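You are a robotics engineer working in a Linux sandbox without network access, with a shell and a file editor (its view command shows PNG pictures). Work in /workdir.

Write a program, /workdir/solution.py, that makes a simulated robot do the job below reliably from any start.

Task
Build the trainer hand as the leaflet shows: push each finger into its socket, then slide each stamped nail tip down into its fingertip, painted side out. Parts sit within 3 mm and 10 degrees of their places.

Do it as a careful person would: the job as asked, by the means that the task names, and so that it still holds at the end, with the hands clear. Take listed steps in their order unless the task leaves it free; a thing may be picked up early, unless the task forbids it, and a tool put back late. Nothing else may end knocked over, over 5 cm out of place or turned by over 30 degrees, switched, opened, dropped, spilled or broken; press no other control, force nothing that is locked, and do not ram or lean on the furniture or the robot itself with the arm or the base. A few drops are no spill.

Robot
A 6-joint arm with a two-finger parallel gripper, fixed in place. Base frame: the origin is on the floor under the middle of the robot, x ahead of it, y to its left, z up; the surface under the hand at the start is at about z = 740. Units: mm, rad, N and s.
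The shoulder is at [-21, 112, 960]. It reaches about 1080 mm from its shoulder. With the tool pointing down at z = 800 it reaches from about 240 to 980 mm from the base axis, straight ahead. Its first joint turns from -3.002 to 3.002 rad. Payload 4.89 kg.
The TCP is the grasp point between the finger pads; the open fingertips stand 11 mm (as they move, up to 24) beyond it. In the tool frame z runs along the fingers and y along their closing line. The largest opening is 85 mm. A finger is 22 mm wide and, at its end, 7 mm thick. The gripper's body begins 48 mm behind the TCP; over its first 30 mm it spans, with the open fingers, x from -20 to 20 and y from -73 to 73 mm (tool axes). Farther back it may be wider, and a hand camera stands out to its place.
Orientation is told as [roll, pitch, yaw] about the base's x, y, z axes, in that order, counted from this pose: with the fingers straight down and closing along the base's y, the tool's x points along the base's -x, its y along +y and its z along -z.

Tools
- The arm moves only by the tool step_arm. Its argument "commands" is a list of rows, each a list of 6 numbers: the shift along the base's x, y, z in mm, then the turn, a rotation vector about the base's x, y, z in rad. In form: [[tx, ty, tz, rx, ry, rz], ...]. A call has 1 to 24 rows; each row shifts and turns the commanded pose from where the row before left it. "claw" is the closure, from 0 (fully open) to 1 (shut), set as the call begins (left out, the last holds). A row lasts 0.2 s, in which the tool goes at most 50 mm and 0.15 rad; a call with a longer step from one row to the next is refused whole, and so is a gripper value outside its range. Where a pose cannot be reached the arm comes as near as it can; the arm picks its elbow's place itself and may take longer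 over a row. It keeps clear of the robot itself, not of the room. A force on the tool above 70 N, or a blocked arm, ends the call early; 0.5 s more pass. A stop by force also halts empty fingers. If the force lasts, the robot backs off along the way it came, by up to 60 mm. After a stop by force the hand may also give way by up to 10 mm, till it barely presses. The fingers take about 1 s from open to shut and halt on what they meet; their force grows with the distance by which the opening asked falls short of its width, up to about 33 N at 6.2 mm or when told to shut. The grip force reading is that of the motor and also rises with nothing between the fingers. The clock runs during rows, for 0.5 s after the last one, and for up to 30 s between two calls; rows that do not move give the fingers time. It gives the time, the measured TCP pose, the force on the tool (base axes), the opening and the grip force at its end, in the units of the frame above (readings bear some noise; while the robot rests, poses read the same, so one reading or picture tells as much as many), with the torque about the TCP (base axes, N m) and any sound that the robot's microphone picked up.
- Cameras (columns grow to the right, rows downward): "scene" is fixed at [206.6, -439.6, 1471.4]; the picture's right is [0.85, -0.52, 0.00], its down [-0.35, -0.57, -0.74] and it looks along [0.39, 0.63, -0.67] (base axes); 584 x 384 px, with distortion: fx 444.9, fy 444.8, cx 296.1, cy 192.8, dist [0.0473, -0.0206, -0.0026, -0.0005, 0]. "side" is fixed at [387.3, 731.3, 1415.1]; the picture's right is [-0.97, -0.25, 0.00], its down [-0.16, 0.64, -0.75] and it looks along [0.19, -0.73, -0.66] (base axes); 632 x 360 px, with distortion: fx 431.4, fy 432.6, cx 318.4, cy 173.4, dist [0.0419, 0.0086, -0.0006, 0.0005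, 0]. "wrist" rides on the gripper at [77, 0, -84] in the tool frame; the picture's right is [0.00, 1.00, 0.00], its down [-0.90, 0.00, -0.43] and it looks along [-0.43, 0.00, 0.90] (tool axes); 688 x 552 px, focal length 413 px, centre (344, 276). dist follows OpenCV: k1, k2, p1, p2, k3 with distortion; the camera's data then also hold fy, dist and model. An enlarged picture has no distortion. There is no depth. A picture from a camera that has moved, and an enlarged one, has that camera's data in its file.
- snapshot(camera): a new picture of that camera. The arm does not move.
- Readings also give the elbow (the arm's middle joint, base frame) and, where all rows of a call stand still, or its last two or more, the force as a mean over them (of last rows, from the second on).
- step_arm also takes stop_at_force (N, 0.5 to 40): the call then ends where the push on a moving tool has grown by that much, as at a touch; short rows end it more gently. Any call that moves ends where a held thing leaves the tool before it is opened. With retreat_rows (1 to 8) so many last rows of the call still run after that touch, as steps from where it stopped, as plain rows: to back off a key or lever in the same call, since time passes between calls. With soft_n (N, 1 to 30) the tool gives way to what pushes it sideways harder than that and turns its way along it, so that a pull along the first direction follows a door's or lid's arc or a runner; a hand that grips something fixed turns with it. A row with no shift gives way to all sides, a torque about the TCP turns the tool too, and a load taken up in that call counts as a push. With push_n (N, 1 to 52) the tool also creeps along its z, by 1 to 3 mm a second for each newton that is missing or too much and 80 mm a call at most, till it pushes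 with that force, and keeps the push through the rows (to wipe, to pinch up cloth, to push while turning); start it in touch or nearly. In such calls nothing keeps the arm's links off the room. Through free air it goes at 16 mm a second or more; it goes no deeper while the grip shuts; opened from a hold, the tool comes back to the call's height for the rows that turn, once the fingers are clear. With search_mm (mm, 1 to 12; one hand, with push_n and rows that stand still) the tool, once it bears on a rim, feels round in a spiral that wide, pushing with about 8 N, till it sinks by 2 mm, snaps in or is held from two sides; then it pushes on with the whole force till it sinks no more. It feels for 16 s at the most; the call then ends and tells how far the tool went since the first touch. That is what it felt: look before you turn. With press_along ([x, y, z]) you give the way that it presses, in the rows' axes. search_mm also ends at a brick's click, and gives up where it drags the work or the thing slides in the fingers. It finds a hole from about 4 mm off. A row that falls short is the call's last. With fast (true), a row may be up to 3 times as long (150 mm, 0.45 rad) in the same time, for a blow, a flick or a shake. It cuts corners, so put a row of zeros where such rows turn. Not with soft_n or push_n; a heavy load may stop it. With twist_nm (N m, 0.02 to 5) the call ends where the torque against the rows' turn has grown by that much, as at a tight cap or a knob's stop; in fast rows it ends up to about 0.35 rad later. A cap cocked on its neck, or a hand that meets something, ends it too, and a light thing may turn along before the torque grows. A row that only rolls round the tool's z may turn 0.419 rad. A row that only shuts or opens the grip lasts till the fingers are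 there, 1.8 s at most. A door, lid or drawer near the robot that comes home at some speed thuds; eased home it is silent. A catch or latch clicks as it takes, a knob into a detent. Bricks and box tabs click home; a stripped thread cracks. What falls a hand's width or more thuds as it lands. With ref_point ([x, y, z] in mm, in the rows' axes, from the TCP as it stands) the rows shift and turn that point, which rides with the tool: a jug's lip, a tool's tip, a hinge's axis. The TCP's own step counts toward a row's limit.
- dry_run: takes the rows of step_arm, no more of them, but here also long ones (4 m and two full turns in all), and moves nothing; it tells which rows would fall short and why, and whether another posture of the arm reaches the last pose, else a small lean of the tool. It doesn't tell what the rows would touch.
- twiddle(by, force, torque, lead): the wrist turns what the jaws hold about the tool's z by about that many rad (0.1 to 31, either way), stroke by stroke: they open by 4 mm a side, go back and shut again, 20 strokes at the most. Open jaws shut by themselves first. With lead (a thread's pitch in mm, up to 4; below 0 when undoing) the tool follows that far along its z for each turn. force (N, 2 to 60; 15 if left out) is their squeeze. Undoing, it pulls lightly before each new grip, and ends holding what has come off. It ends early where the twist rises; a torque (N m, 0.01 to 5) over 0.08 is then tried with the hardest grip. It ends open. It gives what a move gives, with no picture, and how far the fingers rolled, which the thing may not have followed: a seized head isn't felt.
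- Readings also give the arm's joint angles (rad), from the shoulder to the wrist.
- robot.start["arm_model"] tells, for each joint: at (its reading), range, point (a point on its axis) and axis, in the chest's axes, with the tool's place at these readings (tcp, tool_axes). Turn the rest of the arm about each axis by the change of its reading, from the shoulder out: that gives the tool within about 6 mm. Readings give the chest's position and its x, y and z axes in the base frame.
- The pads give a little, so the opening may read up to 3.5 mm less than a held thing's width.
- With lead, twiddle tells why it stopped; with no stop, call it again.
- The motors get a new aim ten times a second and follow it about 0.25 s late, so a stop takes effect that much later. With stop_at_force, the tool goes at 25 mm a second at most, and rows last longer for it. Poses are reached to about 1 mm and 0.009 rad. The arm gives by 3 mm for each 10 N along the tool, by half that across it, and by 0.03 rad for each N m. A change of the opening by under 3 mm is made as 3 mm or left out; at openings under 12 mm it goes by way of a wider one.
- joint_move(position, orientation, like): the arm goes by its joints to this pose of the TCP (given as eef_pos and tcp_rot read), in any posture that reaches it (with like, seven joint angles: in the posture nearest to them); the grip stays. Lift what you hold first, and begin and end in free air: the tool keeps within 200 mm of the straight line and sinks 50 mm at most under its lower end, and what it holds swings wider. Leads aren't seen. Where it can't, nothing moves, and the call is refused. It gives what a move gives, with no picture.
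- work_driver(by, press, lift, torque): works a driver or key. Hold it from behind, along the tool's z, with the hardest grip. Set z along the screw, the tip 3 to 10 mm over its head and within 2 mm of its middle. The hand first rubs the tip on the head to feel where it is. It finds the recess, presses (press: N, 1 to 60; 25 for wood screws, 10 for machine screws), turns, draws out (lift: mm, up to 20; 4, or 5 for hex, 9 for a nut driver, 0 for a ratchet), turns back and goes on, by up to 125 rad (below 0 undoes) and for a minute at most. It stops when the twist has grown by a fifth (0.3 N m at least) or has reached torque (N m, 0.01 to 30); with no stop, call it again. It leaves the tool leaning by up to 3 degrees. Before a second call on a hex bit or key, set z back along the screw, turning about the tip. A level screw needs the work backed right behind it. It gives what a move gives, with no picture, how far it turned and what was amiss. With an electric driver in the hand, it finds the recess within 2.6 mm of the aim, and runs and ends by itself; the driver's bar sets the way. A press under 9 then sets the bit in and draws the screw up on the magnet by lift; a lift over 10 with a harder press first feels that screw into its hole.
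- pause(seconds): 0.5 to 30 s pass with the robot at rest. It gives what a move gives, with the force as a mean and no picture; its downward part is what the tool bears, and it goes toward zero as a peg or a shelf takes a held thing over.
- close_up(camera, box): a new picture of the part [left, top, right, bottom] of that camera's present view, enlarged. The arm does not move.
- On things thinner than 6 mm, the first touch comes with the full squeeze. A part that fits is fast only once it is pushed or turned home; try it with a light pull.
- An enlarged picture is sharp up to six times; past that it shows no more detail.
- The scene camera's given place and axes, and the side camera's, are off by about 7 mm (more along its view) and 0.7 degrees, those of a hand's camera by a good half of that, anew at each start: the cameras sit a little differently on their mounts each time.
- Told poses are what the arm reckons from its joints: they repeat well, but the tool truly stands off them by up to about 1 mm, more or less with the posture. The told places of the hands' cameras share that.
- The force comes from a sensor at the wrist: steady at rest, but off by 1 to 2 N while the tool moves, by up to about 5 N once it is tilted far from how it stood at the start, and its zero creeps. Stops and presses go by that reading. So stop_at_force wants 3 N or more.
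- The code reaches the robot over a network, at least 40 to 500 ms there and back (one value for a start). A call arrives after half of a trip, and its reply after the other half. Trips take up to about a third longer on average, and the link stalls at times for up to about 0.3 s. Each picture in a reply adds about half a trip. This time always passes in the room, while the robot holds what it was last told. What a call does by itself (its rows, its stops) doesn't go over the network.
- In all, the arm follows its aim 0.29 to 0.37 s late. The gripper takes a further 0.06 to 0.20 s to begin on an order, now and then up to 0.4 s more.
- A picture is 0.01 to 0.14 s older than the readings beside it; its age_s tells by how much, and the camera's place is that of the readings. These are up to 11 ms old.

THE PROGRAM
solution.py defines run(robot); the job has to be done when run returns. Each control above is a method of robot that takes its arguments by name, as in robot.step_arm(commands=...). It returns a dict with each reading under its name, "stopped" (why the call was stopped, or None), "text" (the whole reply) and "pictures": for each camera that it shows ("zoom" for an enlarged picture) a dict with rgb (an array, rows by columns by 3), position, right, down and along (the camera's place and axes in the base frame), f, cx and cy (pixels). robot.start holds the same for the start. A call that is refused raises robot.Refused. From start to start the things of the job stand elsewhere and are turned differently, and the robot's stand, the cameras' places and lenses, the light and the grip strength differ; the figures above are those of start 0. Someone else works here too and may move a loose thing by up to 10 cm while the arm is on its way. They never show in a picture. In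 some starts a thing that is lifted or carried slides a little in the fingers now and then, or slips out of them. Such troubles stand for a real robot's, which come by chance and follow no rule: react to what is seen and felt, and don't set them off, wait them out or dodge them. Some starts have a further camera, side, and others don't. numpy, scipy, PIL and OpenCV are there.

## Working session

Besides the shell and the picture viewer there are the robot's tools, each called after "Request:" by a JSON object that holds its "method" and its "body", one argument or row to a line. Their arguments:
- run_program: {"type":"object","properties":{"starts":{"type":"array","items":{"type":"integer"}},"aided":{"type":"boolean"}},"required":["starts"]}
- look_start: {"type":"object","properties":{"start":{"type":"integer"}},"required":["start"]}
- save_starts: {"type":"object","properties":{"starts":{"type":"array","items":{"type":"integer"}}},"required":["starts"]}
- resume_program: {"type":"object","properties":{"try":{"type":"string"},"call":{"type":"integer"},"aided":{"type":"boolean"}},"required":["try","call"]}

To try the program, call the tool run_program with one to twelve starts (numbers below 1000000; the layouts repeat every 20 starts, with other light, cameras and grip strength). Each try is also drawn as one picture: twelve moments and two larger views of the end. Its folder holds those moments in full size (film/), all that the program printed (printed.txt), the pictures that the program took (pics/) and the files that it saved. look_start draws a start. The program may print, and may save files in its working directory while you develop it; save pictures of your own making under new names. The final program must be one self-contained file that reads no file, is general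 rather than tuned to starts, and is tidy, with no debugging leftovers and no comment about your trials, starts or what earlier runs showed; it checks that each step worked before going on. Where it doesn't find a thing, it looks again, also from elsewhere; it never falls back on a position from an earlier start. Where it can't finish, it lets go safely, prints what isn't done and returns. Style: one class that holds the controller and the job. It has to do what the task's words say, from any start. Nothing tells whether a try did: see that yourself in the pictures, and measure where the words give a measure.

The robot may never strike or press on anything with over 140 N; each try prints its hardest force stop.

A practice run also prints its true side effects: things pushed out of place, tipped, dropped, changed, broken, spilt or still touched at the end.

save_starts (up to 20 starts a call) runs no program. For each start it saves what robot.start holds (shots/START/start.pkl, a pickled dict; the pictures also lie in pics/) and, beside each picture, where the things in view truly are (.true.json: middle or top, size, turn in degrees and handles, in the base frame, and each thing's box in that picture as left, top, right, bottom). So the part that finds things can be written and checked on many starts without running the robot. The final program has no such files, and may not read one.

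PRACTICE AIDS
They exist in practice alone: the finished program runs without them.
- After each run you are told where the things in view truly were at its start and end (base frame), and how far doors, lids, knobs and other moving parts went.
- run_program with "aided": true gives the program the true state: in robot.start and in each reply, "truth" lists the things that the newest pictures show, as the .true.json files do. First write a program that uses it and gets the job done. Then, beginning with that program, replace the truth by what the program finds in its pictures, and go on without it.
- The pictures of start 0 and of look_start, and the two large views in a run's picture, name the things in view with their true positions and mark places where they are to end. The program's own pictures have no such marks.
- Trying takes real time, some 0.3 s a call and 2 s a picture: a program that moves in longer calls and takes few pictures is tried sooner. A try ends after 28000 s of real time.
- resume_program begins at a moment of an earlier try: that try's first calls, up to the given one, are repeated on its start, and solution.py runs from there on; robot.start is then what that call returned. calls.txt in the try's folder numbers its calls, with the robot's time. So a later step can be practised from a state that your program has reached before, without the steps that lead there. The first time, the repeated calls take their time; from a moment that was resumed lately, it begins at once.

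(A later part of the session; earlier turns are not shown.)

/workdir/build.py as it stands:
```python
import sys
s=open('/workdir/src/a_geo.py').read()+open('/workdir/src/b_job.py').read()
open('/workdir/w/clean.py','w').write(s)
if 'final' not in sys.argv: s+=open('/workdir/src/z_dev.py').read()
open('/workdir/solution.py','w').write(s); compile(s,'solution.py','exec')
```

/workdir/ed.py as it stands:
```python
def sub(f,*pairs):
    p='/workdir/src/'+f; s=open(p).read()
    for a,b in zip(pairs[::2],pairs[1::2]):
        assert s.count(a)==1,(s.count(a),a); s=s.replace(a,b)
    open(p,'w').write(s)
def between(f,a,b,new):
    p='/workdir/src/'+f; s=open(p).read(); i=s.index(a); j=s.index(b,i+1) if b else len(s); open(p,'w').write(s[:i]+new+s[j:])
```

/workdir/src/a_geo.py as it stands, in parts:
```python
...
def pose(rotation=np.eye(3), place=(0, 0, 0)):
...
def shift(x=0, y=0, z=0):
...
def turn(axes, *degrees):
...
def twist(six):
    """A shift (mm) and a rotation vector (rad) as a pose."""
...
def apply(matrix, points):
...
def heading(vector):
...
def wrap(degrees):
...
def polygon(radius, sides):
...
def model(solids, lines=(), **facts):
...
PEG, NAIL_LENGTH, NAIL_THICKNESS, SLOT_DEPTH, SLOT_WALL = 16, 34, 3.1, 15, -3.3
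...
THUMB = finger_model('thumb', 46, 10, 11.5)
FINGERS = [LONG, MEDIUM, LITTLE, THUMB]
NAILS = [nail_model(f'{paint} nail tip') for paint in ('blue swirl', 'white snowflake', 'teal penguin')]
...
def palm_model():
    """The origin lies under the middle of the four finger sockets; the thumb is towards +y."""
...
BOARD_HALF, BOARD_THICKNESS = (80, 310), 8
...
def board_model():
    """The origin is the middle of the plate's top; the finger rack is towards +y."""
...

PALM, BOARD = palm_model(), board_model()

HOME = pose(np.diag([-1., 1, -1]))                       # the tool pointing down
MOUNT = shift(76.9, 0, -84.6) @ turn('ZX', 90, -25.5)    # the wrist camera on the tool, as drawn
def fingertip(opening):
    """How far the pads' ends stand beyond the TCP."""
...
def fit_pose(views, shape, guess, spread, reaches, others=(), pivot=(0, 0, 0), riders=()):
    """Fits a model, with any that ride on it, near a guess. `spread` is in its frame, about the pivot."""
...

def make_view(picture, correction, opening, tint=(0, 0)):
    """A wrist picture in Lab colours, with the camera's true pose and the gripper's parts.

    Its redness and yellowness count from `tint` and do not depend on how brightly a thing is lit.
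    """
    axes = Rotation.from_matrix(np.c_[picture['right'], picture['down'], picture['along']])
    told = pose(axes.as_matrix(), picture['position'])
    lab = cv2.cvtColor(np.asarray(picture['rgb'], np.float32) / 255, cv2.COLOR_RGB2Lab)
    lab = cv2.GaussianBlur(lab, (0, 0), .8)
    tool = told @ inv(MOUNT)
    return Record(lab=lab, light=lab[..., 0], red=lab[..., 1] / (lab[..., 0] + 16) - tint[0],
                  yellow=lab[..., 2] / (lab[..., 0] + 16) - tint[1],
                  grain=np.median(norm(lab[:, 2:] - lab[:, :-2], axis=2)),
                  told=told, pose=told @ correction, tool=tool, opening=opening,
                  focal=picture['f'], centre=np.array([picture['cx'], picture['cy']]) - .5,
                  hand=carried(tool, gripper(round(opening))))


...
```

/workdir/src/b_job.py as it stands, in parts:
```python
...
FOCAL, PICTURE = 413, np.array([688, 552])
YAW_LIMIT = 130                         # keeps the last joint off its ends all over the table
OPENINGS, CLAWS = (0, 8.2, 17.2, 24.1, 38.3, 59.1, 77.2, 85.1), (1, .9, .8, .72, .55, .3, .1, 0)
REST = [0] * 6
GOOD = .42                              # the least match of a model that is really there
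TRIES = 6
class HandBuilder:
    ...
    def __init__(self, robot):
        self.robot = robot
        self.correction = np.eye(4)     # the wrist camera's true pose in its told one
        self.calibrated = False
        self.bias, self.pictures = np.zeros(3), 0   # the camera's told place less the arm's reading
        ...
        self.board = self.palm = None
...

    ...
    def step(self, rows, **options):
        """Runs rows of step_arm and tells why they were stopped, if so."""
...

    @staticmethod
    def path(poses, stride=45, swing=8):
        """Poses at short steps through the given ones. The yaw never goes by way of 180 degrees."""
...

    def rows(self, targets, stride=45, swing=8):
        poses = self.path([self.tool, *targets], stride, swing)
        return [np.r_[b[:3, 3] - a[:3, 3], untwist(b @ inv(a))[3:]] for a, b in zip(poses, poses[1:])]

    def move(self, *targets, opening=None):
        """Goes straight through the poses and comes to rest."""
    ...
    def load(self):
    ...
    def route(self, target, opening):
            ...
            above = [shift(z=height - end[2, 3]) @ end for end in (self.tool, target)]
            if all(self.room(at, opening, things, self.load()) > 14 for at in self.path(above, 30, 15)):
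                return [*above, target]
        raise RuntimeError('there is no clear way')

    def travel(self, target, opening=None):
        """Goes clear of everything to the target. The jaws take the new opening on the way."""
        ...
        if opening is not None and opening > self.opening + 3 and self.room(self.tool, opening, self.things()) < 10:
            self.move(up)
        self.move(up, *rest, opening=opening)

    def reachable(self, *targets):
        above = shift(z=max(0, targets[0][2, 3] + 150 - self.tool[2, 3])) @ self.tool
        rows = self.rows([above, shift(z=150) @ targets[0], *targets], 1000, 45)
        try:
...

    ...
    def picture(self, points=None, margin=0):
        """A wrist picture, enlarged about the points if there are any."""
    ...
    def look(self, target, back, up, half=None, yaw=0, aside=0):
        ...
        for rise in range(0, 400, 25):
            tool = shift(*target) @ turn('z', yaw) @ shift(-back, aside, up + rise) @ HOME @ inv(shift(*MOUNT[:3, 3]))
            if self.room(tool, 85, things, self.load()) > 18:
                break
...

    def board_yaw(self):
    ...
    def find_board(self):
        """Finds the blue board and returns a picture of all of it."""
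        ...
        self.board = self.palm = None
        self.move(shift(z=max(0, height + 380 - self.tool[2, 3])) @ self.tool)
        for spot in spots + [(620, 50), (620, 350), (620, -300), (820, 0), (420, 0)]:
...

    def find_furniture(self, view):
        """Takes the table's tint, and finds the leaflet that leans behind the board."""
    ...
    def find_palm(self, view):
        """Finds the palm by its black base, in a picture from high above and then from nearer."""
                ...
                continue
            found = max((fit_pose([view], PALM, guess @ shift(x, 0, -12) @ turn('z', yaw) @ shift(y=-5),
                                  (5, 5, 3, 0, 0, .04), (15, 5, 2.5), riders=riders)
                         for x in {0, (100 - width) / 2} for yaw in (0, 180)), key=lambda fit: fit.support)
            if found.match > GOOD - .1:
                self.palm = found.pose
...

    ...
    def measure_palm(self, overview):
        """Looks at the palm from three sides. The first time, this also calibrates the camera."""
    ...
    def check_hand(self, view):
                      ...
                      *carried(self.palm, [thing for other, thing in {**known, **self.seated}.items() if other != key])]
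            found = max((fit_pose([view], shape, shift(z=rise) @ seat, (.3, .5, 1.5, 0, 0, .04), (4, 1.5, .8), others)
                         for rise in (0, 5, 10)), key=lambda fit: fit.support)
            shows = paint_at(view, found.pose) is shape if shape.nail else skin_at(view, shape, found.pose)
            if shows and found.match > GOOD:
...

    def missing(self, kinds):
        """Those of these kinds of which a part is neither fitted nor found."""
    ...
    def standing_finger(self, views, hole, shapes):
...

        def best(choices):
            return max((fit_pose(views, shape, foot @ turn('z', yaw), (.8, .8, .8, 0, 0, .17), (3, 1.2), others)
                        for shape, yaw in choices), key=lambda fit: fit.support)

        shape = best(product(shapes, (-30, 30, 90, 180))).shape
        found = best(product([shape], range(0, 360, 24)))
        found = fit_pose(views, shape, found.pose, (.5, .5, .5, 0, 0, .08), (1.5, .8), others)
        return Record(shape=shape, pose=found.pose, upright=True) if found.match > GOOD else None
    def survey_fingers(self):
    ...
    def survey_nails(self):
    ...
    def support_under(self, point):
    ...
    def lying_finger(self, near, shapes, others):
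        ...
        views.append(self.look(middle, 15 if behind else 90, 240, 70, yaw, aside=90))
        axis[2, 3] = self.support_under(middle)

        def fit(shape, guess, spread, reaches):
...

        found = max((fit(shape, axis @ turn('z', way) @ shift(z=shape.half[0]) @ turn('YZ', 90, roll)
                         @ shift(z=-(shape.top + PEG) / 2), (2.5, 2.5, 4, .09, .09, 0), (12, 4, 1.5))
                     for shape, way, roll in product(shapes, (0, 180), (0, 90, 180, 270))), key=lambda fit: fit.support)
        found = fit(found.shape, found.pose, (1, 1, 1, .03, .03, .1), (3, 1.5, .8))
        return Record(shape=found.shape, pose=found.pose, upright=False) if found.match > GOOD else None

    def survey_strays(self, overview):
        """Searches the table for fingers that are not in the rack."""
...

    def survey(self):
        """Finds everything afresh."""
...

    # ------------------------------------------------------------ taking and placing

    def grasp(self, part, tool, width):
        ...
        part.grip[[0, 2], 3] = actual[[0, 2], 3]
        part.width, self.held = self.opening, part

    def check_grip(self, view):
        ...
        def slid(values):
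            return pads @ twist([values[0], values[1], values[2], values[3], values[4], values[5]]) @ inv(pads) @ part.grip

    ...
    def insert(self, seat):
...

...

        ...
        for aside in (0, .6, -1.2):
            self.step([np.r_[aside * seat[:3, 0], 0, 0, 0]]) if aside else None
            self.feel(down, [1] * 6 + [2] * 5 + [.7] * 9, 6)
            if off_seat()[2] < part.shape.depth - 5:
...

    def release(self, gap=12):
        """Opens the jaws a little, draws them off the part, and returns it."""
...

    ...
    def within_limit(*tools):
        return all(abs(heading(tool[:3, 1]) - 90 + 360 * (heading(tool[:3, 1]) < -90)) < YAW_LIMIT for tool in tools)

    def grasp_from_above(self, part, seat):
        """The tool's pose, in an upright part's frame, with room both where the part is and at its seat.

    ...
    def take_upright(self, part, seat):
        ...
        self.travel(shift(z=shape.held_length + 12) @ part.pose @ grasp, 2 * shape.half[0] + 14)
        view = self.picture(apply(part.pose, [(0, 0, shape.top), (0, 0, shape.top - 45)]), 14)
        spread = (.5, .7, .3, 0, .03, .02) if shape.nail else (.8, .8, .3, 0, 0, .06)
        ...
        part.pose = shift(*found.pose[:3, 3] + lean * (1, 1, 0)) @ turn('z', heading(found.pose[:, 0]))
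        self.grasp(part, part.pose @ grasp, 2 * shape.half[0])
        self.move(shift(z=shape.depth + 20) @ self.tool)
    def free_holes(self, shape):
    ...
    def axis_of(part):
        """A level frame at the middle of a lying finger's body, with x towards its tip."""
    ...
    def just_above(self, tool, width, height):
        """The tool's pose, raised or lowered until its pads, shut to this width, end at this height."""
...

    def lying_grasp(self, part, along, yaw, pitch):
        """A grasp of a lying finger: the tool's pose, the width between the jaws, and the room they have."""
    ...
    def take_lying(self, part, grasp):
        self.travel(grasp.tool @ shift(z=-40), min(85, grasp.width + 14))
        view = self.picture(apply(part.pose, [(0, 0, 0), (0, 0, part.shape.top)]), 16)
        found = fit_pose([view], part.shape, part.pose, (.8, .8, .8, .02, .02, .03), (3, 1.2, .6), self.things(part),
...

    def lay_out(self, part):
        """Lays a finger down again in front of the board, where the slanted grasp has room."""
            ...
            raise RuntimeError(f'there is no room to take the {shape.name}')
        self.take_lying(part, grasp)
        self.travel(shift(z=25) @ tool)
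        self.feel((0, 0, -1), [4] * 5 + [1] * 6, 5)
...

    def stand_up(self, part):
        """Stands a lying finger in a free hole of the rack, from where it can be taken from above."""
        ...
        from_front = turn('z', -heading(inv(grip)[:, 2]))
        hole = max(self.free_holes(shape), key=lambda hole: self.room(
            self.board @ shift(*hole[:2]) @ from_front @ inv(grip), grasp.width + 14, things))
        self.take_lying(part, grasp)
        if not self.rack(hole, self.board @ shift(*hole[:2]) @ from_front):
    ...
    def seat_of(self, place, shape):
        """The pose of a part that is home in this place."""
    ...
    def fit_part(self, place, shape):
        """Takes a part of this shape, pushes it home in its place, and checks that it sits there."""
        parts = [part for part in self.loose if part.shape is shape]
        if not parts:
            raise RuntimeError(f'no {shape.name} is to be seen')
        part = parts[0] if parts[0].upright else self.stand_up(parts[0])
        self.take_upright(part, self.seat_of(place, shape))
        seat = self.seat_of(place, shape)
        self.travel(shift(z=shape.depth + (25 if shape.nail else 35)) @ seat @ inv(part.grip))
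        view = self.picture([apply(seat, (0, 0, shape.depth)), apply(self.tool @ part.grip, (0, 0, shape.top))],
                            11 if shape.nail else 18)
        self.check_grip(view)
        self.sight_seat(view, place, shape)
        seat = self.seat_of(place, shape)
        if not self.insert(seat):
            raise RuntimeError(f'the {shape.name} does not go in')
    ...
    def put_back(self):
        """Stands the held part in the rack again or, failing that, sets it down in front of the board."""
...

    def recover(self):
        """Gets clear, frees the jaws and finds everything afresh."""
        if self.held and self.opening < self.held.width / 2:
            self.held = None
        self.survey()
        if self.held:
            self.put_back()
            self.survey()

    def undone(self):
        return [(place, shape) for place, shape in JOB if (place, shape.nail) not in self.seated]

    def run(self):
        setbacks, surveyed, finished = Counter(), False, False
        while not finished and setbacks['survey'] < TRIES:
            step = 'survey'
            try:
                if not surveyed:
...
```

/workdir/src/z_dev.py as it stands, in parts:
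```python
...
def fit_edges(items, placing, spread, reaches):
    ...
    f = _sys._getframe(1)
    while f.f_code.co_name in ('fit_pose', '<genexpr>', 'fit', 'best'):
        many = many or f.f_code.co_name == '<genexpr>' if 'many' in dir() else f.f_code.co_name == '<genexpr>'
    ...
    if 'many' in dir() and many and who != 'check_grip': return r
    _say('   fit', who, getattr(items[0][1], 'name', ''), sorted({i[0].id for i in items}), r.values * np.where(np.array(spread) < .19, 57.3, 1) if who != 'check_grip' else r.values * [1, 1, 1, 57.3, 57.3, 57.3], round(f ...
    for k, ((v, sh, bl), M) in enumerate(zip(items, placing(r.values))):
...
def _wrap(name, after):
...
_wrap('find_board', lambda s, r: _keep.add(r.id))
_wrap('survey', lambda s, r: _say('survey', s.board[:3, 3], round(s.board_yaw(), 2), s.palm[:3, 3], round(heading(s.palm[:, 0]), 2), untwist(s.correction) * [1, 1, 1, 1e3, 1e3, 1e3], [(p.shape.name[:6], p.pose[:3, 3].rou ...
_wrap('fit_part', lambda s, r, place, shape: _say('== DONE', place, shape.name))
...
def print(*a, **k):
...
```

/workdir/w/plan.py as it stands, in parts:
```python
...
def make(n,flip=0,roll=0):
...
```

```bash
cd /workdir && python - <<'E'
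from ed import *
sub('z_dev.py',"round(float(r.support)))","round(max(-999, float(r.support))))")
sub('b_job.py',
"REST = [0] * 6\n","WRIST, REACH = 242, 885                 # from the TCP back to the wrist, and from there to the shoulder\nGAP = 11                                # how much wider than a part the jaws open\nREST = [0] * 6\n",
"        self.robot = robot\n","        self.robot = robot\n        self.shoulder = np.add(robot.start['chest position'], robot.start['arm_model']['point'][0])\n",
"""    def rows(self, targets, stride=45, swing=8):
        poses = self.path([self.tool, *targets], stride, swing)
""","""    def within_reach(self, tool):
        \"\"\"The pose, drawn towards the robot as far as the arm's length asks.\"\"\"
        wrist = apply(tool, (0, 0, -WRIST)) - self.shoulder
        share = np.sqrt(max(0, REACH ** 2 - wrist[2] ** 2)) / norm(wrist[:2])
        return shift(*wrist[:2] * min(0, share - 1)) @ tool

    def rows(self, targets, stride=45, swing=8):
        poses = [self.tool, *map(self.within_reach, self.path([self.tool, *targets], stride, swing)[1:])]
""",
"""            if all(self.room(at, opening, things, self.load()) > 14 for at in self.path(above, 30, 15)):
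                return [*above, target]
""","""            across = [self.within_reach(at) for at in self.path(above, 30, 15)]
            if all(self.room(at, opening, things, self.load()) > 14 for at in across):
                return [*above, target]
""",
"            self.move(up)\n","            self.move(self.within_reach(up))\n",
"""        above = shift(z=max(0, targets[0][2, 3] + 150 - self.tool[2, 3])) @ self.tool
""","""        if not all(np.allclose(self.within_reach(target), target) for target in targets):
            return False
        above = shift(z=max(0, targets[0][2, 3] + 150 - self.tool[2, 3])) @ self.tool
""",
"""            tool = shift(*target) @ turn('z', yaw) @ shift(-back, aside, up + rise) @ HOME @ inv(shift(*MOUNT[:3, 3]))
""","""            eye = shift(*target) @ turn('z', yaw) @ shift(-back, aside, up + rise)
            tool = self.within_reach(eye @ HOME @ shift(*-MOUNT[:3, 3]))
""",
"        self.move(shift(z=max(0, height + 380 - self.tool[2, 3])) @ self.tool)","        self.move(self.within_reach(shift(z=max(0, height + 380 - self.tool[2, 3])) @ self.tool))",
"""        axis[2, 3] = self.support_under(middle)
""","""        floors = {self.support_under(middle + (x, y, 0)) for x, y in polygon(14, 8)}
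""",
"""        found = max((fit(shape, axis @ turn('z', way) @ shift(z=shape.half[0]) @ turn('YZ', 90, roll)
                         @ shift(z=-(shape.top + PEG) / 2), (2.5, 2.5, 4, .09, .09, 0), (12, 4, 1.5))
                     for shape, way, roll in product(shapes, (0, 180), (0, 90, 180, 270))), key=lambda fit: fit.support)
""","""        found = best(fit(shape, shift(z=floor + shape.half[0] - middle[2]) @ axis @ turn('ZYZ', way, 90, roll)
                         @ shift(z=-(shape.top + PEG) / 2), (2.5, 2.5, 4, .09, .09, 0), (12, 4, 1.5))
                     for shape, floor, way, roll in product(shapes, floors, (0, 180), (0, 90, 180, 270)))
""",
"""            found = max((fit_pose([view], PALM, guess @ shift(x, 0, -12) @ turn('z', yaw) @ shift(y=-5),
                                  (5, 5, 3, 0, 0, .04), (15, 5, 2.5), riders=riders)
                         for x in {0, (100 - width) / 2} for yaw in (0, 180)), key=lambda fit: fit.support)
""","""            found = best(fit_pose([view], PALM, guess @ shift(x, 0, -12) @ turn('z', yaw) @ shift(y=-5),
                                  (5, 5, 3, 0, 0, .04), (15, 5, 2.5), riders=riders)
                         for x in {0, (100 - width) / 2} for yaw in (0, 180))
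""",
"""            found = max((fit_pose([view], shape, shift(z=rise) @ seat, (.3, .5, 1.5, 0, 0, .04), (4, 1.5, .8), others)
                         for rise in (0, 5, 10)), key=lambda fit: fit.support)
""","""            found = best(fit_pose([view], shape, shift(z=rise) @ seat, (.3, .5, 1.5, 0, 0, .04), (4, 1.5, .8), others)
                         for rise in (0, 5, 10))
""",
"""        def best(choices):
            return max((fit_pose(views, shape, foot @ turn('z', yaw), (.8, .8, .8, 0, 0, .17), (3, 1.2), others)
                        for shape, yaw in choices), key=lambda fit: fit.support)

        shape = best(product(shapes, (-30, 30, 90, 180))).shape
        found = best(product([shape], range(0, 360, 24)))
""","""        def fit(shape, yaw):
            return fit_pose(views, shape, foot @ turn('z', yaw), (.8, .8, .8, 0, 0, .17), (3, 1.2), others)

        shape = best(fit(shape, yaw) for shape in shapes for yaw in (-30, 30, 90, 180)).shape
        found = best(fit(shape, yaw) for yaw in range(0, 360, 24))
""",
"twist([values[0], values[1], values[2], values[3], values[4], values[5]])","twist(values)",
"""            self.step([np.r_[aside * seat[:3, 0], 0, 0, 0]]) if aside else None
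""","""            if aside:
                self.step([np.r_[aside * seat[:3, 0], 0, 0, 0]])
""",
"def release(self, gap=12):","def release(self, gap=GAP):",
"abs(heading(tool[:3, 1]) - 90 + 360 * (heading(tool[:3, 1]) < -90))","abs(wrap(heading(tool[:, 1]) - 90))",
)
sub('a_geo.py',"def make_view(","def best(fits):\n    return max(fits, key=lambda fit: fit.support)\n\n\ndef make_view(")
between('b_job.py',"    def survey(self):","    # ------------------------------------------------------------ taking",'''    def survey_hand(self):
        """Finds the board and the palm afresh. Loose parts are taken to have gone with the board."""
        loose, self.loose = [(part, inv(self.board) @ part.pose) for part in self.loose], []
        self.overview = self.find_board()
        self.find_furniture(self.overview)
        for part, on_board in loose:
            part.pose = self.board @ on_board
            self.loose.append(part)
        self.find_palm(self.overview)
        self.measure_palm(self.overview)

    def survey_parts(self):
        """Finds the parts that are not fitted yet."""
        if self.missing(NAILS):
            self.survey_nails()
        if self.missing(FINGERS):
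            self.survey_fingers()
            self.survey_strays(self.overview)

''')
between('b_job.py',"    def grasp_from_above(","        view = self.picture(apply(part.pose, [(0, 0, shape.top), (0, 0, shape.top - 45)])",'''    def grasp_from_above(self, shape, place, seat, things):
        """The best grasp of an upright part: the tool's pose in the part's frame, its room both where the
        part is and at its seat, and its worth. The camera is best on the outer side, where no taller
        finger hides the seat.
        """
        width = 2 * shape.half[0]
        outer = -90 if apply(inv(self.palm), seat[:3, 3])[1] > 25 else 90
        choices = []
        for side, offset in product((outer, -outer), (0, 2, 4, -2, -4)):
            tool = shift(z=shape.top - shape.held_length + fingertip(width)) @ turn('z', side) @ HOME @ shift(offset)
            room = min(self.room(at @ tool, width + GAP, things) if self.within_limit(at @ tool) else -10
                       for at in (place, seat))
            choices.append(Record(tool=tool, room=room, worth=min(room, 3.5) - (side != outer) - abs(offset) / 10))
        return max(choices, key=lambda choice: choice.worth)

    def take_upright(self, part, seat):
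        shape = part.shape
        grasp = self.grasp_from_above(shape, part.pose, seat, self.things(part))
        if grasp.room < 1:
            raise RuntimeError(f'there is no room to take the {shape.name}')
        self.travel(shift(z=shape.held_length + 12) @ part.pose @ grasp.tool, 2 * shape.half[0] + GAP)
''')
sub('b_job.py',"self.grasp(part, part.pose @ grasp, 2","self.grasp(part, part.pose @ grasp.tool, 2")
between('b_job.py',"    def lying_grasp(","        view = self.picture(apply(part.pose, [(0, 0, 0), (0, 0, part.shape.top)]), 16)",'''    def lying_grasp(self, part, along, yaw, pitch, aside=0):
        """A grasp of a lying finger: the tool's pose, the width between the jaws, and the room they have."""
        shape, axis = part.shape, self.axis_of(part)
        endwise = yaw % 180 == 90
        width = shape.top if endwise else 2 * np.interp(abs(part.pose[2, 0]), (0, 1), shape.half)
        tool = axis @ shift(along) @ turn('ZY', yaw, pitch) @ HOME @ shift(aside, 0, 3 - fingertip(width))
        floor = max(axis[2, 3] - shape.half[0] - 1, self.support_under(axis[:3, 3]))
        tool = self.just_above(tool, width, floor + 2)
        things = self.things(part)[1:]
        if floor > self.board[2, 3] - 2:
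            things = [(RACKS if other is BOARD else other, place) for other, place in things]
        room = min(self.room(tool @ shift(z=-back), min(85, width + GAP), things) for back in (0, 20, 40))
        return Record(tool=tool, width=width, room=min(room, self.room(shift(z=40) @ tool, width, things)))

    def slanted_grasp(self, part):
        """The grasp from which a quarter turn of the wrist stands the finger up, if there is room for it."""
        grasp = self.lying_grasp(part, -5, 0, 45)
        if grasp.room > 6 and self.within_limit(grasp.tool) and self.reachable(grasp.tool):
            return grasp
        return None

    def take_lying(self, part, grasp):
        self.travel(grasp.tool @ shift(z=-40), min(85, grasp.width + GAP))
''')
between('b_job.py',"    def lay_out(","        self.take_lying(part, grasp)\n        self.travel(shift(z=25)",'''    def plan_lay_out(self, part):
        """A grasp of a lying finger, and the tool's pose for laying it down in front of the board."""
        shape, axis = part.shape, self.axis_of(part)
        reach = (shape.top - PEG) / 2 - 10
        ways = list(product((0, reach, -reach), (0, 180), (0, 20, -20, 40, -40), [0]))
        if shape.top + GAP < 85:
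            ways += product([-PEG / 2], (90, -90), (0, 20, -20), (0, 5, -5))
        grasps = [(self.lying_grasp(part, *way), abs(way[2]) / 15 + (abs(way[0]) + abs(way[3])) / 15) for way in ways]
        grasps.sort(key=lambda pair: pair[1] - min(pair[0].room, 6))
        height = self.board[2, 3] - BOARD_THICKNESS + shape.half[0]
        for (grasp, _), y, yaw in product(grasps, (200, 60, -150), (90, -90, 45, -45)):
            spot = shift(*apply(self.board, (-150, y, 0))[:2], height) @ turn('z', self.board_yaw() + yaw)
            laid, tool = Record(shape=shape, pose=spot @ inv(axis) @ part.pose), spot @ inv(axis) @ grasp.tool
            if (grasp.room > 1.5 and self.within_limit(grasp.tool, tool) and self.lying_grasp(laid, -5, 0, 45).room > 6
                    and self.room(tool, 85, self.things(part)[1:]) > 10 and self.reachable(grasp.tool, tool)):
                return grasp, tool
        raise RuntimeError(f'there is no room to take the {shape.name}')

    def lay_out(self, part):
        """Lays a finger down again where the slanted grasp has room."""
        grasp, tool = self.plan_lay_out(part)
''')
sub('b_job.py',"    def stand_up(self, part):","    def stand_up(self, part, seat):",
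"""        hole = max(self.free_holes(shape), key=lambda hole: self.room(
            self.board @ shift(*hole[:2]) @ from_front @ inv(grip), grasp.width + 14, things))
""","""
        def worth(hole):
            place = self.board @ shift(*hole[:2]) @ from_front
            room = self.room(place @ inv(grip), grasp.width + GAP, things)
            return min(room, 2) + room / 100 + self.grasp_from_above(shape, place, seat, things).worth

        hole = max(self.free_holes(shape), key=worth)
""",
"""        parts = [part for part in self.loose if part.shape is shape]
        if not parts:
            raise RuntimeError(f'no {shape.name} is to be seen')
        part = parts[0] if parts[0].upright else self.stand_up(parts[0])
        self.take_upright(part, self.seat_of(place, shape))
        seat = self.seat_of(place, shape)
""","""        seat = self.seat_of(place, shape)
        if not self.held:
            parts = [part for part in self.loose if part.shape is shape]
            if not parts:
                raise RuntimeError(f'no {shape.name} is to be seen')
            self.take_upright(parts[0] if parts[0].upright else self.stand_up(parts[0], seat), seat)
        part = self.held
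""",
"part.width, self.held = self.opening, part","part.width, part.setbacks, self.held = self.opening, 0, part")
between('b_job.py',"    def recover(self):","    def undone(",'''    def recover(self):
        """Finds everything afresh. A part that is held upright gets a second chance before it goes back."""
        if self.held and self.opening < self.held.width / 2:
            self.held = None
        if not self.held:
            self.loose = []
        self.survey_hand()
        if self.held:
            self.held.setbacks += 1
            if self.held.upright and self.held.setbacks < 2:
                return
            self.put_back()
            self.loose = []
            self.survey_hand()
        self.survey_parts()

''')
sub('a_geo.py',"PALM, BOARD = palm_model(), board_model()\n","PALM, BOARD = palm_model(), board_model()\nRACKS = model(BOARD.solids[1:])\n")
sub('z_dev.py',"_wrap('survey', lambda","_wrap('recover', lambda","('fit_pose', '<genexpr>', 'fit', 'best')","('fit_pose', '<genexpr>', 'fit', 'best')")
E
python build.py; cat > w/plan2.py <<'E'
from plan import *
import time
for n in range(20):
  for flip in (0,180):
    h,part=make(n,flip); h.reachable=lambda *t:all(np.allclose(h.within_reach(x),x) for x in t)
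    t=time.time()
    if h.slanted_grasp(part): print(n,flip,'direct'); continue
    try:
        g,tool=h.plan_lay_out(part); rel=inv(h.axis_of(part))@g.tool
        print(n,flip,round(g.room,1),round(g.width),'tilt',round(np.degrees(np.arccos(-g.tool[2,2]))),'yaw',round(wrap(heading(g.tool[:,1])-90)),round(wrap(heading(tool[:,1])-90)),tool[:3,3]-h.board[:3,3],round(time.time()-t,1))
    except RuntimeError as e: print(n,flip,e)
for roll in (0,180):
    h,part=make(5,0,roll); shape=THUMB; grasp=h.lying_grasp(part,-5,0,45); grip=inv(grasp.tool)@part.pose; things=h.things(part)[1:]; ff=turn('z', -heading(inv(grip)[:, 2]))
    for hole in h.free_holes(THUMB):
        place=h.board@shift(*hole[:2])@ff; g=h.grasp_from_above(shape,place,h.seat_of('thumb',THUMB),things)
        print(roll,hole,h.room(place@inv(grip),grasp.width+GAP,things),g.room,g.worth,g.tool[:3,3])
E
cd w; python plan2.py
```

```text
0 0 6.7 23 tilt 20 yaw 39 -90 [-150.   206.9   18.7] 0.4
0 180 6.1 23 tilt 20 yaw 39 90 [-150.   180.1   18.7] 0.4/workdir/w/plan2.py:10: RuntimeWarning: invalid value encountered in arccos
  print(n,flip,round(g.room,1),round(g.width),'tilt',round(np.degrees(np.arccos(-g.tool[2,2]))),'yaw',round(wrap(heading(g.tool[:,1])-90)),round(wrap(heading(tool[:,1])-90)),tool[:3,3]-h.board[:3,3],round(time.time()-t,1))
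Traceback (most recent call last):
  File "/workdir/w/plan2.py", line 10, in <module>
    print(n,flip,round(g.room,1),round(g.width),'tilt',round(np.degrees(np.arccos(-g.tool[2,2]))),'yaw',round(wrap(heading(g.tool[:,1])-90)),round(wrap(heading(tool[:,1])-90)),tool[:3,3]-h.board[:3,3],round(time.time()-t,1))
                                                       ~~~~~^^^^^^^^^^^^^^^^^^^^^^^^^^^^^^^^^^^^^
ValueError: cannot convert float NaN to integer
```

```bash
cd /workdir/w; sed -i 's/np.arccos(-g.tool\[2,2\])/np.arccos(min(1,-g.tool[2,2]))/' plan2.py; python plan2.py
```

```text
0 0 6.7 23 tilt 20 yaw 39 -90 [-150.   206.9   18.7] 0.5
0 180 6.1 23 tilt 20 yaw 39 90 [-150.   180.1   18.7] 0.4
1 0 7.1 23 tilt 0 yaw 16 -90 [-150.   200.    17.1] 0.4
1 180 7.1 23 tilt 0 yaw 16 90 [-150.   200.    17.1] 0.3
2 0 15.0 23 tilt 0 yaw -44 90 [-150.   200.    16.1] 0.4
2 180 5.9 23 tilt 0 yaw -44 -90 [-150.   200.    17.1] 0.4
3 0 3.9 62 tilt 0 yaw 18 0 [-145.   192.    12.1] 0.4
3 180 3.9 62 tilt 0 yaw 18 0 [-145.   208.    12.1] 0.5
4 0 9.7 62 tilt 0 yaw 28 0 [-150.    68.    12.1] 0.5
4 180 direct
5 0 25 23 tilt 0 yaw 46 90 [-150.   200.    17.1] 0.3
5 180 25 23 tilt 0 yaw 46 -90 [-150.   200.    17.1] 0.3
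6 0 5.5 23 tilt 40 yaw -121 90 [-150.   225.9   17.6] 0.4
6 180 there is no room to take the thumb
7 0 10.0 23 tilt 0 yaw -16 90 [-150.   200.    17.1] 0.3
7 180 11.9 23 tilt 0 yaw -16 -90 [-150.   200.    17.1] 0.3
8 0 13.0 23 tilt 0 yaw 29 -90 [-150.   200.    17.1] 0.4
8 180 10.7 23 tilt 0 yaw 29 90 [-150.   200.    17.1] 0.4
9 0 9.5 62 tilt 0 yaw -9 0 [-150.   192.    12.1] 0.5
9 180 9.5 62 tilt 0 yaw -9 0 [-150.   208.    12.1] 0.5
10 0 direct
10 180 14.6 23 tilt 0 yaw -110 90 [-150.   200.    17.1] 0.4
11 0 14.3 62 tilt 0 yaw -106 0 [-150.   208.    12.1] 0.3
11 180 direct
12 0 25 23 tilt 0 yaw 56 90 [-150.   200.    17.1] 0.3
12 180 15.5 23 tilt 0 yaw -124 90 [-150.   200.    17.1] 0.4
13 0 2.5 62 tilt 20 yaw 28 0 [-159.9  208.    13.9] 0.5
13 180 6.9 23 tilt 0 yaw 118 90 [-150.   213.    17.1] 0.5
14 0 6.0 62 tilt 0 yaw 0 0 [-155.   208.    12.1] 0.4
14 180 6.0 62 tilt 0 yaw 0 0 [-155.    52.    12.1] 0.4
15 0 3.9 62 tilt 0 yaw 25 0 [-145.   192.    12.1] 0.5
15 180 3.9 62 tilt 0 yaw 25 0 [-145.   208.    12.1] 0.5
16 0 direct
16 180 8.5 23 tilt 0 yaw 117 90 [-150.   200.    17.1] 0.4
17 0 7.0 62 tilt 0 yaw 43 0 [-150.   192.    11.1] 0.4
17 180 7.1 62 tilt 0 yaw 43 0 [-150.   208.    12.1] 0.4
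18 0 18.1 23 tilt 0 yaw 47 90 [-150.   200.    17.1] 0.4
18 180 7.4 23 tilt 0 yaw 47 -90 [-150.   200.    17.1] 0.4
19 0 7.4 23 tilt 0 yaw 70 90 [-150.   200.    17.1] 0.4
19 180 direct
0 (-20, 116, 16) 2.689332502779367 5.210000000000001 3.1 [-0.   4.  65.3]
0 (-20, 242, 16) 2.158987943327471 5.210000000000001 3.1 [-0.   4.  65.3]
180 (-20, 116, 16) 2.689332502779367 5.210000000000001 2.1 [ 0.   4.  65.3]
180 (-20, 242, 16) 2.158987943327471 5.210000000000001 3.1 [-0.   4.  65.3]
```

```bash
cd /workdir && python - <<'E'
from ed import *
between('b_job.py',"    @staticmethod\n    def within_limit","    def grasp_from_above",'''    def within_limit(self, *tools):
        """Whether the last joint, which makes up for the turn of the first, stays off its ends."""
        return all(abs(heading(apply(tool, (0, 0, -WRIST)) - self.shoulder) - ARM_SKEW - wrap(heading(tool[:, 1]) - 90))
                   < YAW_LIMIT for tool in tools)

''')
sub('b_job.py',"YAW_LIMIT = 130                         # keeps the last joint off its ends all over the table\n","YAW_LIMIT, ARM_SKEW = 160, 12           # degrees; the wrist lies to the left of the arm's plane\n")
E
python build.py; cd w; python plan2.py | grep -v direct | awk '$3<5 || /room/'
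```

```text
3 0 3.9 62 tilt 0 yaw 18 0 [-145.   192.    12.1] 0.5
3 180 3.9 62 tilt 0 yaw 18 180 [-155.   192.    12.1] 0.5
6 180 there is no room to take the thumb
13 0 2.5 62 tilt 20 yaw 28 0 [-159.9  208.    13.9] 0.5
15 0 3.9 62 tilt 0 yaw 25 0 [-145.   192.    12.1] 0.5
15 180 3.9 62 tilt 0 yaw 25 180 [-155.   192.    12.1] 0.4
0 (-20, 116, 16) 2.689332502779367 5.210000000000001 3.1 [-0.   4.  65.3]
0 (-20, 242, 16) 2.158987943327471 5.210000000000001 3.1 [-0.   4.  65.3]
180 (-20, 116, 16) 2.689332502779367 5.210000000000001 2.1 [ 0.   4.  65.3]
180 (-20, 242, 16) 2.158987943327471 5.210000000000001 3.1 [-0.   4.  65.3]
```

Request:
{"method": "run_program", "body": {
  "starts": [6,3]
}}

```text
start 6: the program ran to its end; ended at 438 s after 263 calls; force stops 0; side effects: none; picture: runs/014_start6/film.png
truly, at the start (base frame, mm): trainer long finger middle [725.0, 364.0, 798.0], turned -76.0 degrees; trainer thumb middle [685.0, 344.0, 758.0], turned -31.0 degrees; trainer medium finger middle [725.0, 280.0, 791.0], turned -112.0 degrees; trainer little finger middle [725.0, 238.0, 784.0], turned -82.0 degrees; trainer medium finger middle [725.0, 196.0, 791.0], turned -65.0 degrees; blue swirl nail tip middle [723.0, -31.0, 765.0], turned -90.0 degrees; white snowflake nail tip middle [723.0, -73.0, 765.0], turned -90.0 degrees; blue swirl nail tip middle [723.0, -115.0, 765.0], turned -90.0 degrees; teal penguin nail tip middle [723.0, -157.0, 765.0], turned -90.0 degrees; blue swirl nail tip middle [723.0, -199.0, 765.0], turned -90.0 degrees; trainer palm middle [745.0, 81.0, 798.0], turned -90.0 degrees; blue parts board middle [745.0, 80.0, 752.0], turned -90.0 degrees
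truly, at the end (base frame, mm): trainer long finger middle [745.0, 88.0, 882.0], turned -90.0 degrees; trainer thumb middle [746.0, 144.0, 829.0], turned -90.0 degrees; trainer medium finger middle [745.0, 62.0, 875.0], turned -90.0 degrees; trainer little finger middle [746.0, 37.0, 868.0], turned -90.0 degrees; trainer medium finger middle [745.0, 114.0, 875.0], turned -90.0 degrees; blue swirl nail tip middle [740.0, 114.0, 920.0], turned -90.0 degrees; white snowflake nail tip middle [740.0, 62.0, 920.0], turned -90.0 degrees; blue swirl nail tip middle [740.0, 88.0, 934.0], turned -90.0 degrees; teal penguin nail tip middle [740.0, 144.0, 862.0], turned -90.0 degrees; blue swirl nail tip middle [740.0, 36.0, 906.0], turned -90.0 degrees; trainer palm middle [745.0, 81.0, 798.0], turned -90.0 degrees; blue parts board middle [745.0, 80.0, 752.0], turned -90.0 degrees; trainer hand leaflet middle [1012.0, 147.0, 873.0], turned -92.0 degrees
clock 437.9 real 717 cpu 13 pictures 49

start 3: the program ran to its end; ended at 473 s after 265 calls; force stops 0; side effects: none; picture: runs/014_start3/film.png
truly, at the start (base frame, mm): trainer long finger middle [575.0, 464.0, 798.0], turned -76.0 degrees; trainer thumb middle [615.0, 440.0, 758.0], turned -162.0 degrees; trainer medium finger middle [575.0, 380.0, 791.0], turned -112.0 degrees; trainer little finger middle [575.0, 338.0, 784.0], turned -82.0 degrees; trainer medium finger middle [575.0, 296.0, 791.0], turned -65.0 degrees; blue swirl nail tip middle [573.0, 69.0, 765.0], turned -90.0 degrees; white snowflake nail tip middle [573.0, 27.0, 765.0], turned -90.0 degrees; blue swirl nail tip middle [573.0, -15.0, 765.0], turned -90.0 degrees; teal penguin nail tip middle [573.0, -57.0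, 765.0], turned -90.0 degrees; blue swirl nail tip middle [573.0, -99.0, 765.0], turned -90.0 degrees; trainer palm middle [595.0, 181.0, 798.0], turned -90.0 degrees; blue parts board middle [595.0, 180.0, 752.0], turned -90.0 degrees; trainer hand leaflet middle [877.0, 197.0, 873.0], turned -98.0 degrees
truly, at the end (base frame, mm): trainer long finger middle [595.0, 188.0, 882.0], turned -90.0 degrees; trainer thumb middle [595.0, 245.0, 829.0], turned -90.0 degrees; trainer medium finger middle [595.0, 163.0, 875.0], turned -90.0 degrees; trainer little finger middle [595.0, 136.0, 868.0], turned -90.0 degrees; trainer medium finger middle [595.0, 214.0, 875.0], turned -90.0 degrees; blue swirl nail tip middle [590.0, 214.0, 920.0], turned -89.0 degrees; white snowflake nail tip middle [590.0, 163.0, 920.0], turned -90.0 degrees; blue swirl nail tip middle [590.0, 188.0, 934.0], turned -90.0 degrees; teal penguin nail tip middle [590.0, 245.0, 862.0], turned -90.0 degrees; blue swirl nail tip middle [590.0, 136.0, 906.0], turned -90.0 degrees; trainer palm middle [595.0, 181.0, 798.0], turned -90.0 degrees; blue parts board middle [595.0, 180.0, 752.0], turned -90.0 degrees; trainer hand leaflet middle [877.0, 197.0, 873.0], turned -98.0 degrees
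clock 472.9 real 757 cpu 13 pictures 50
```

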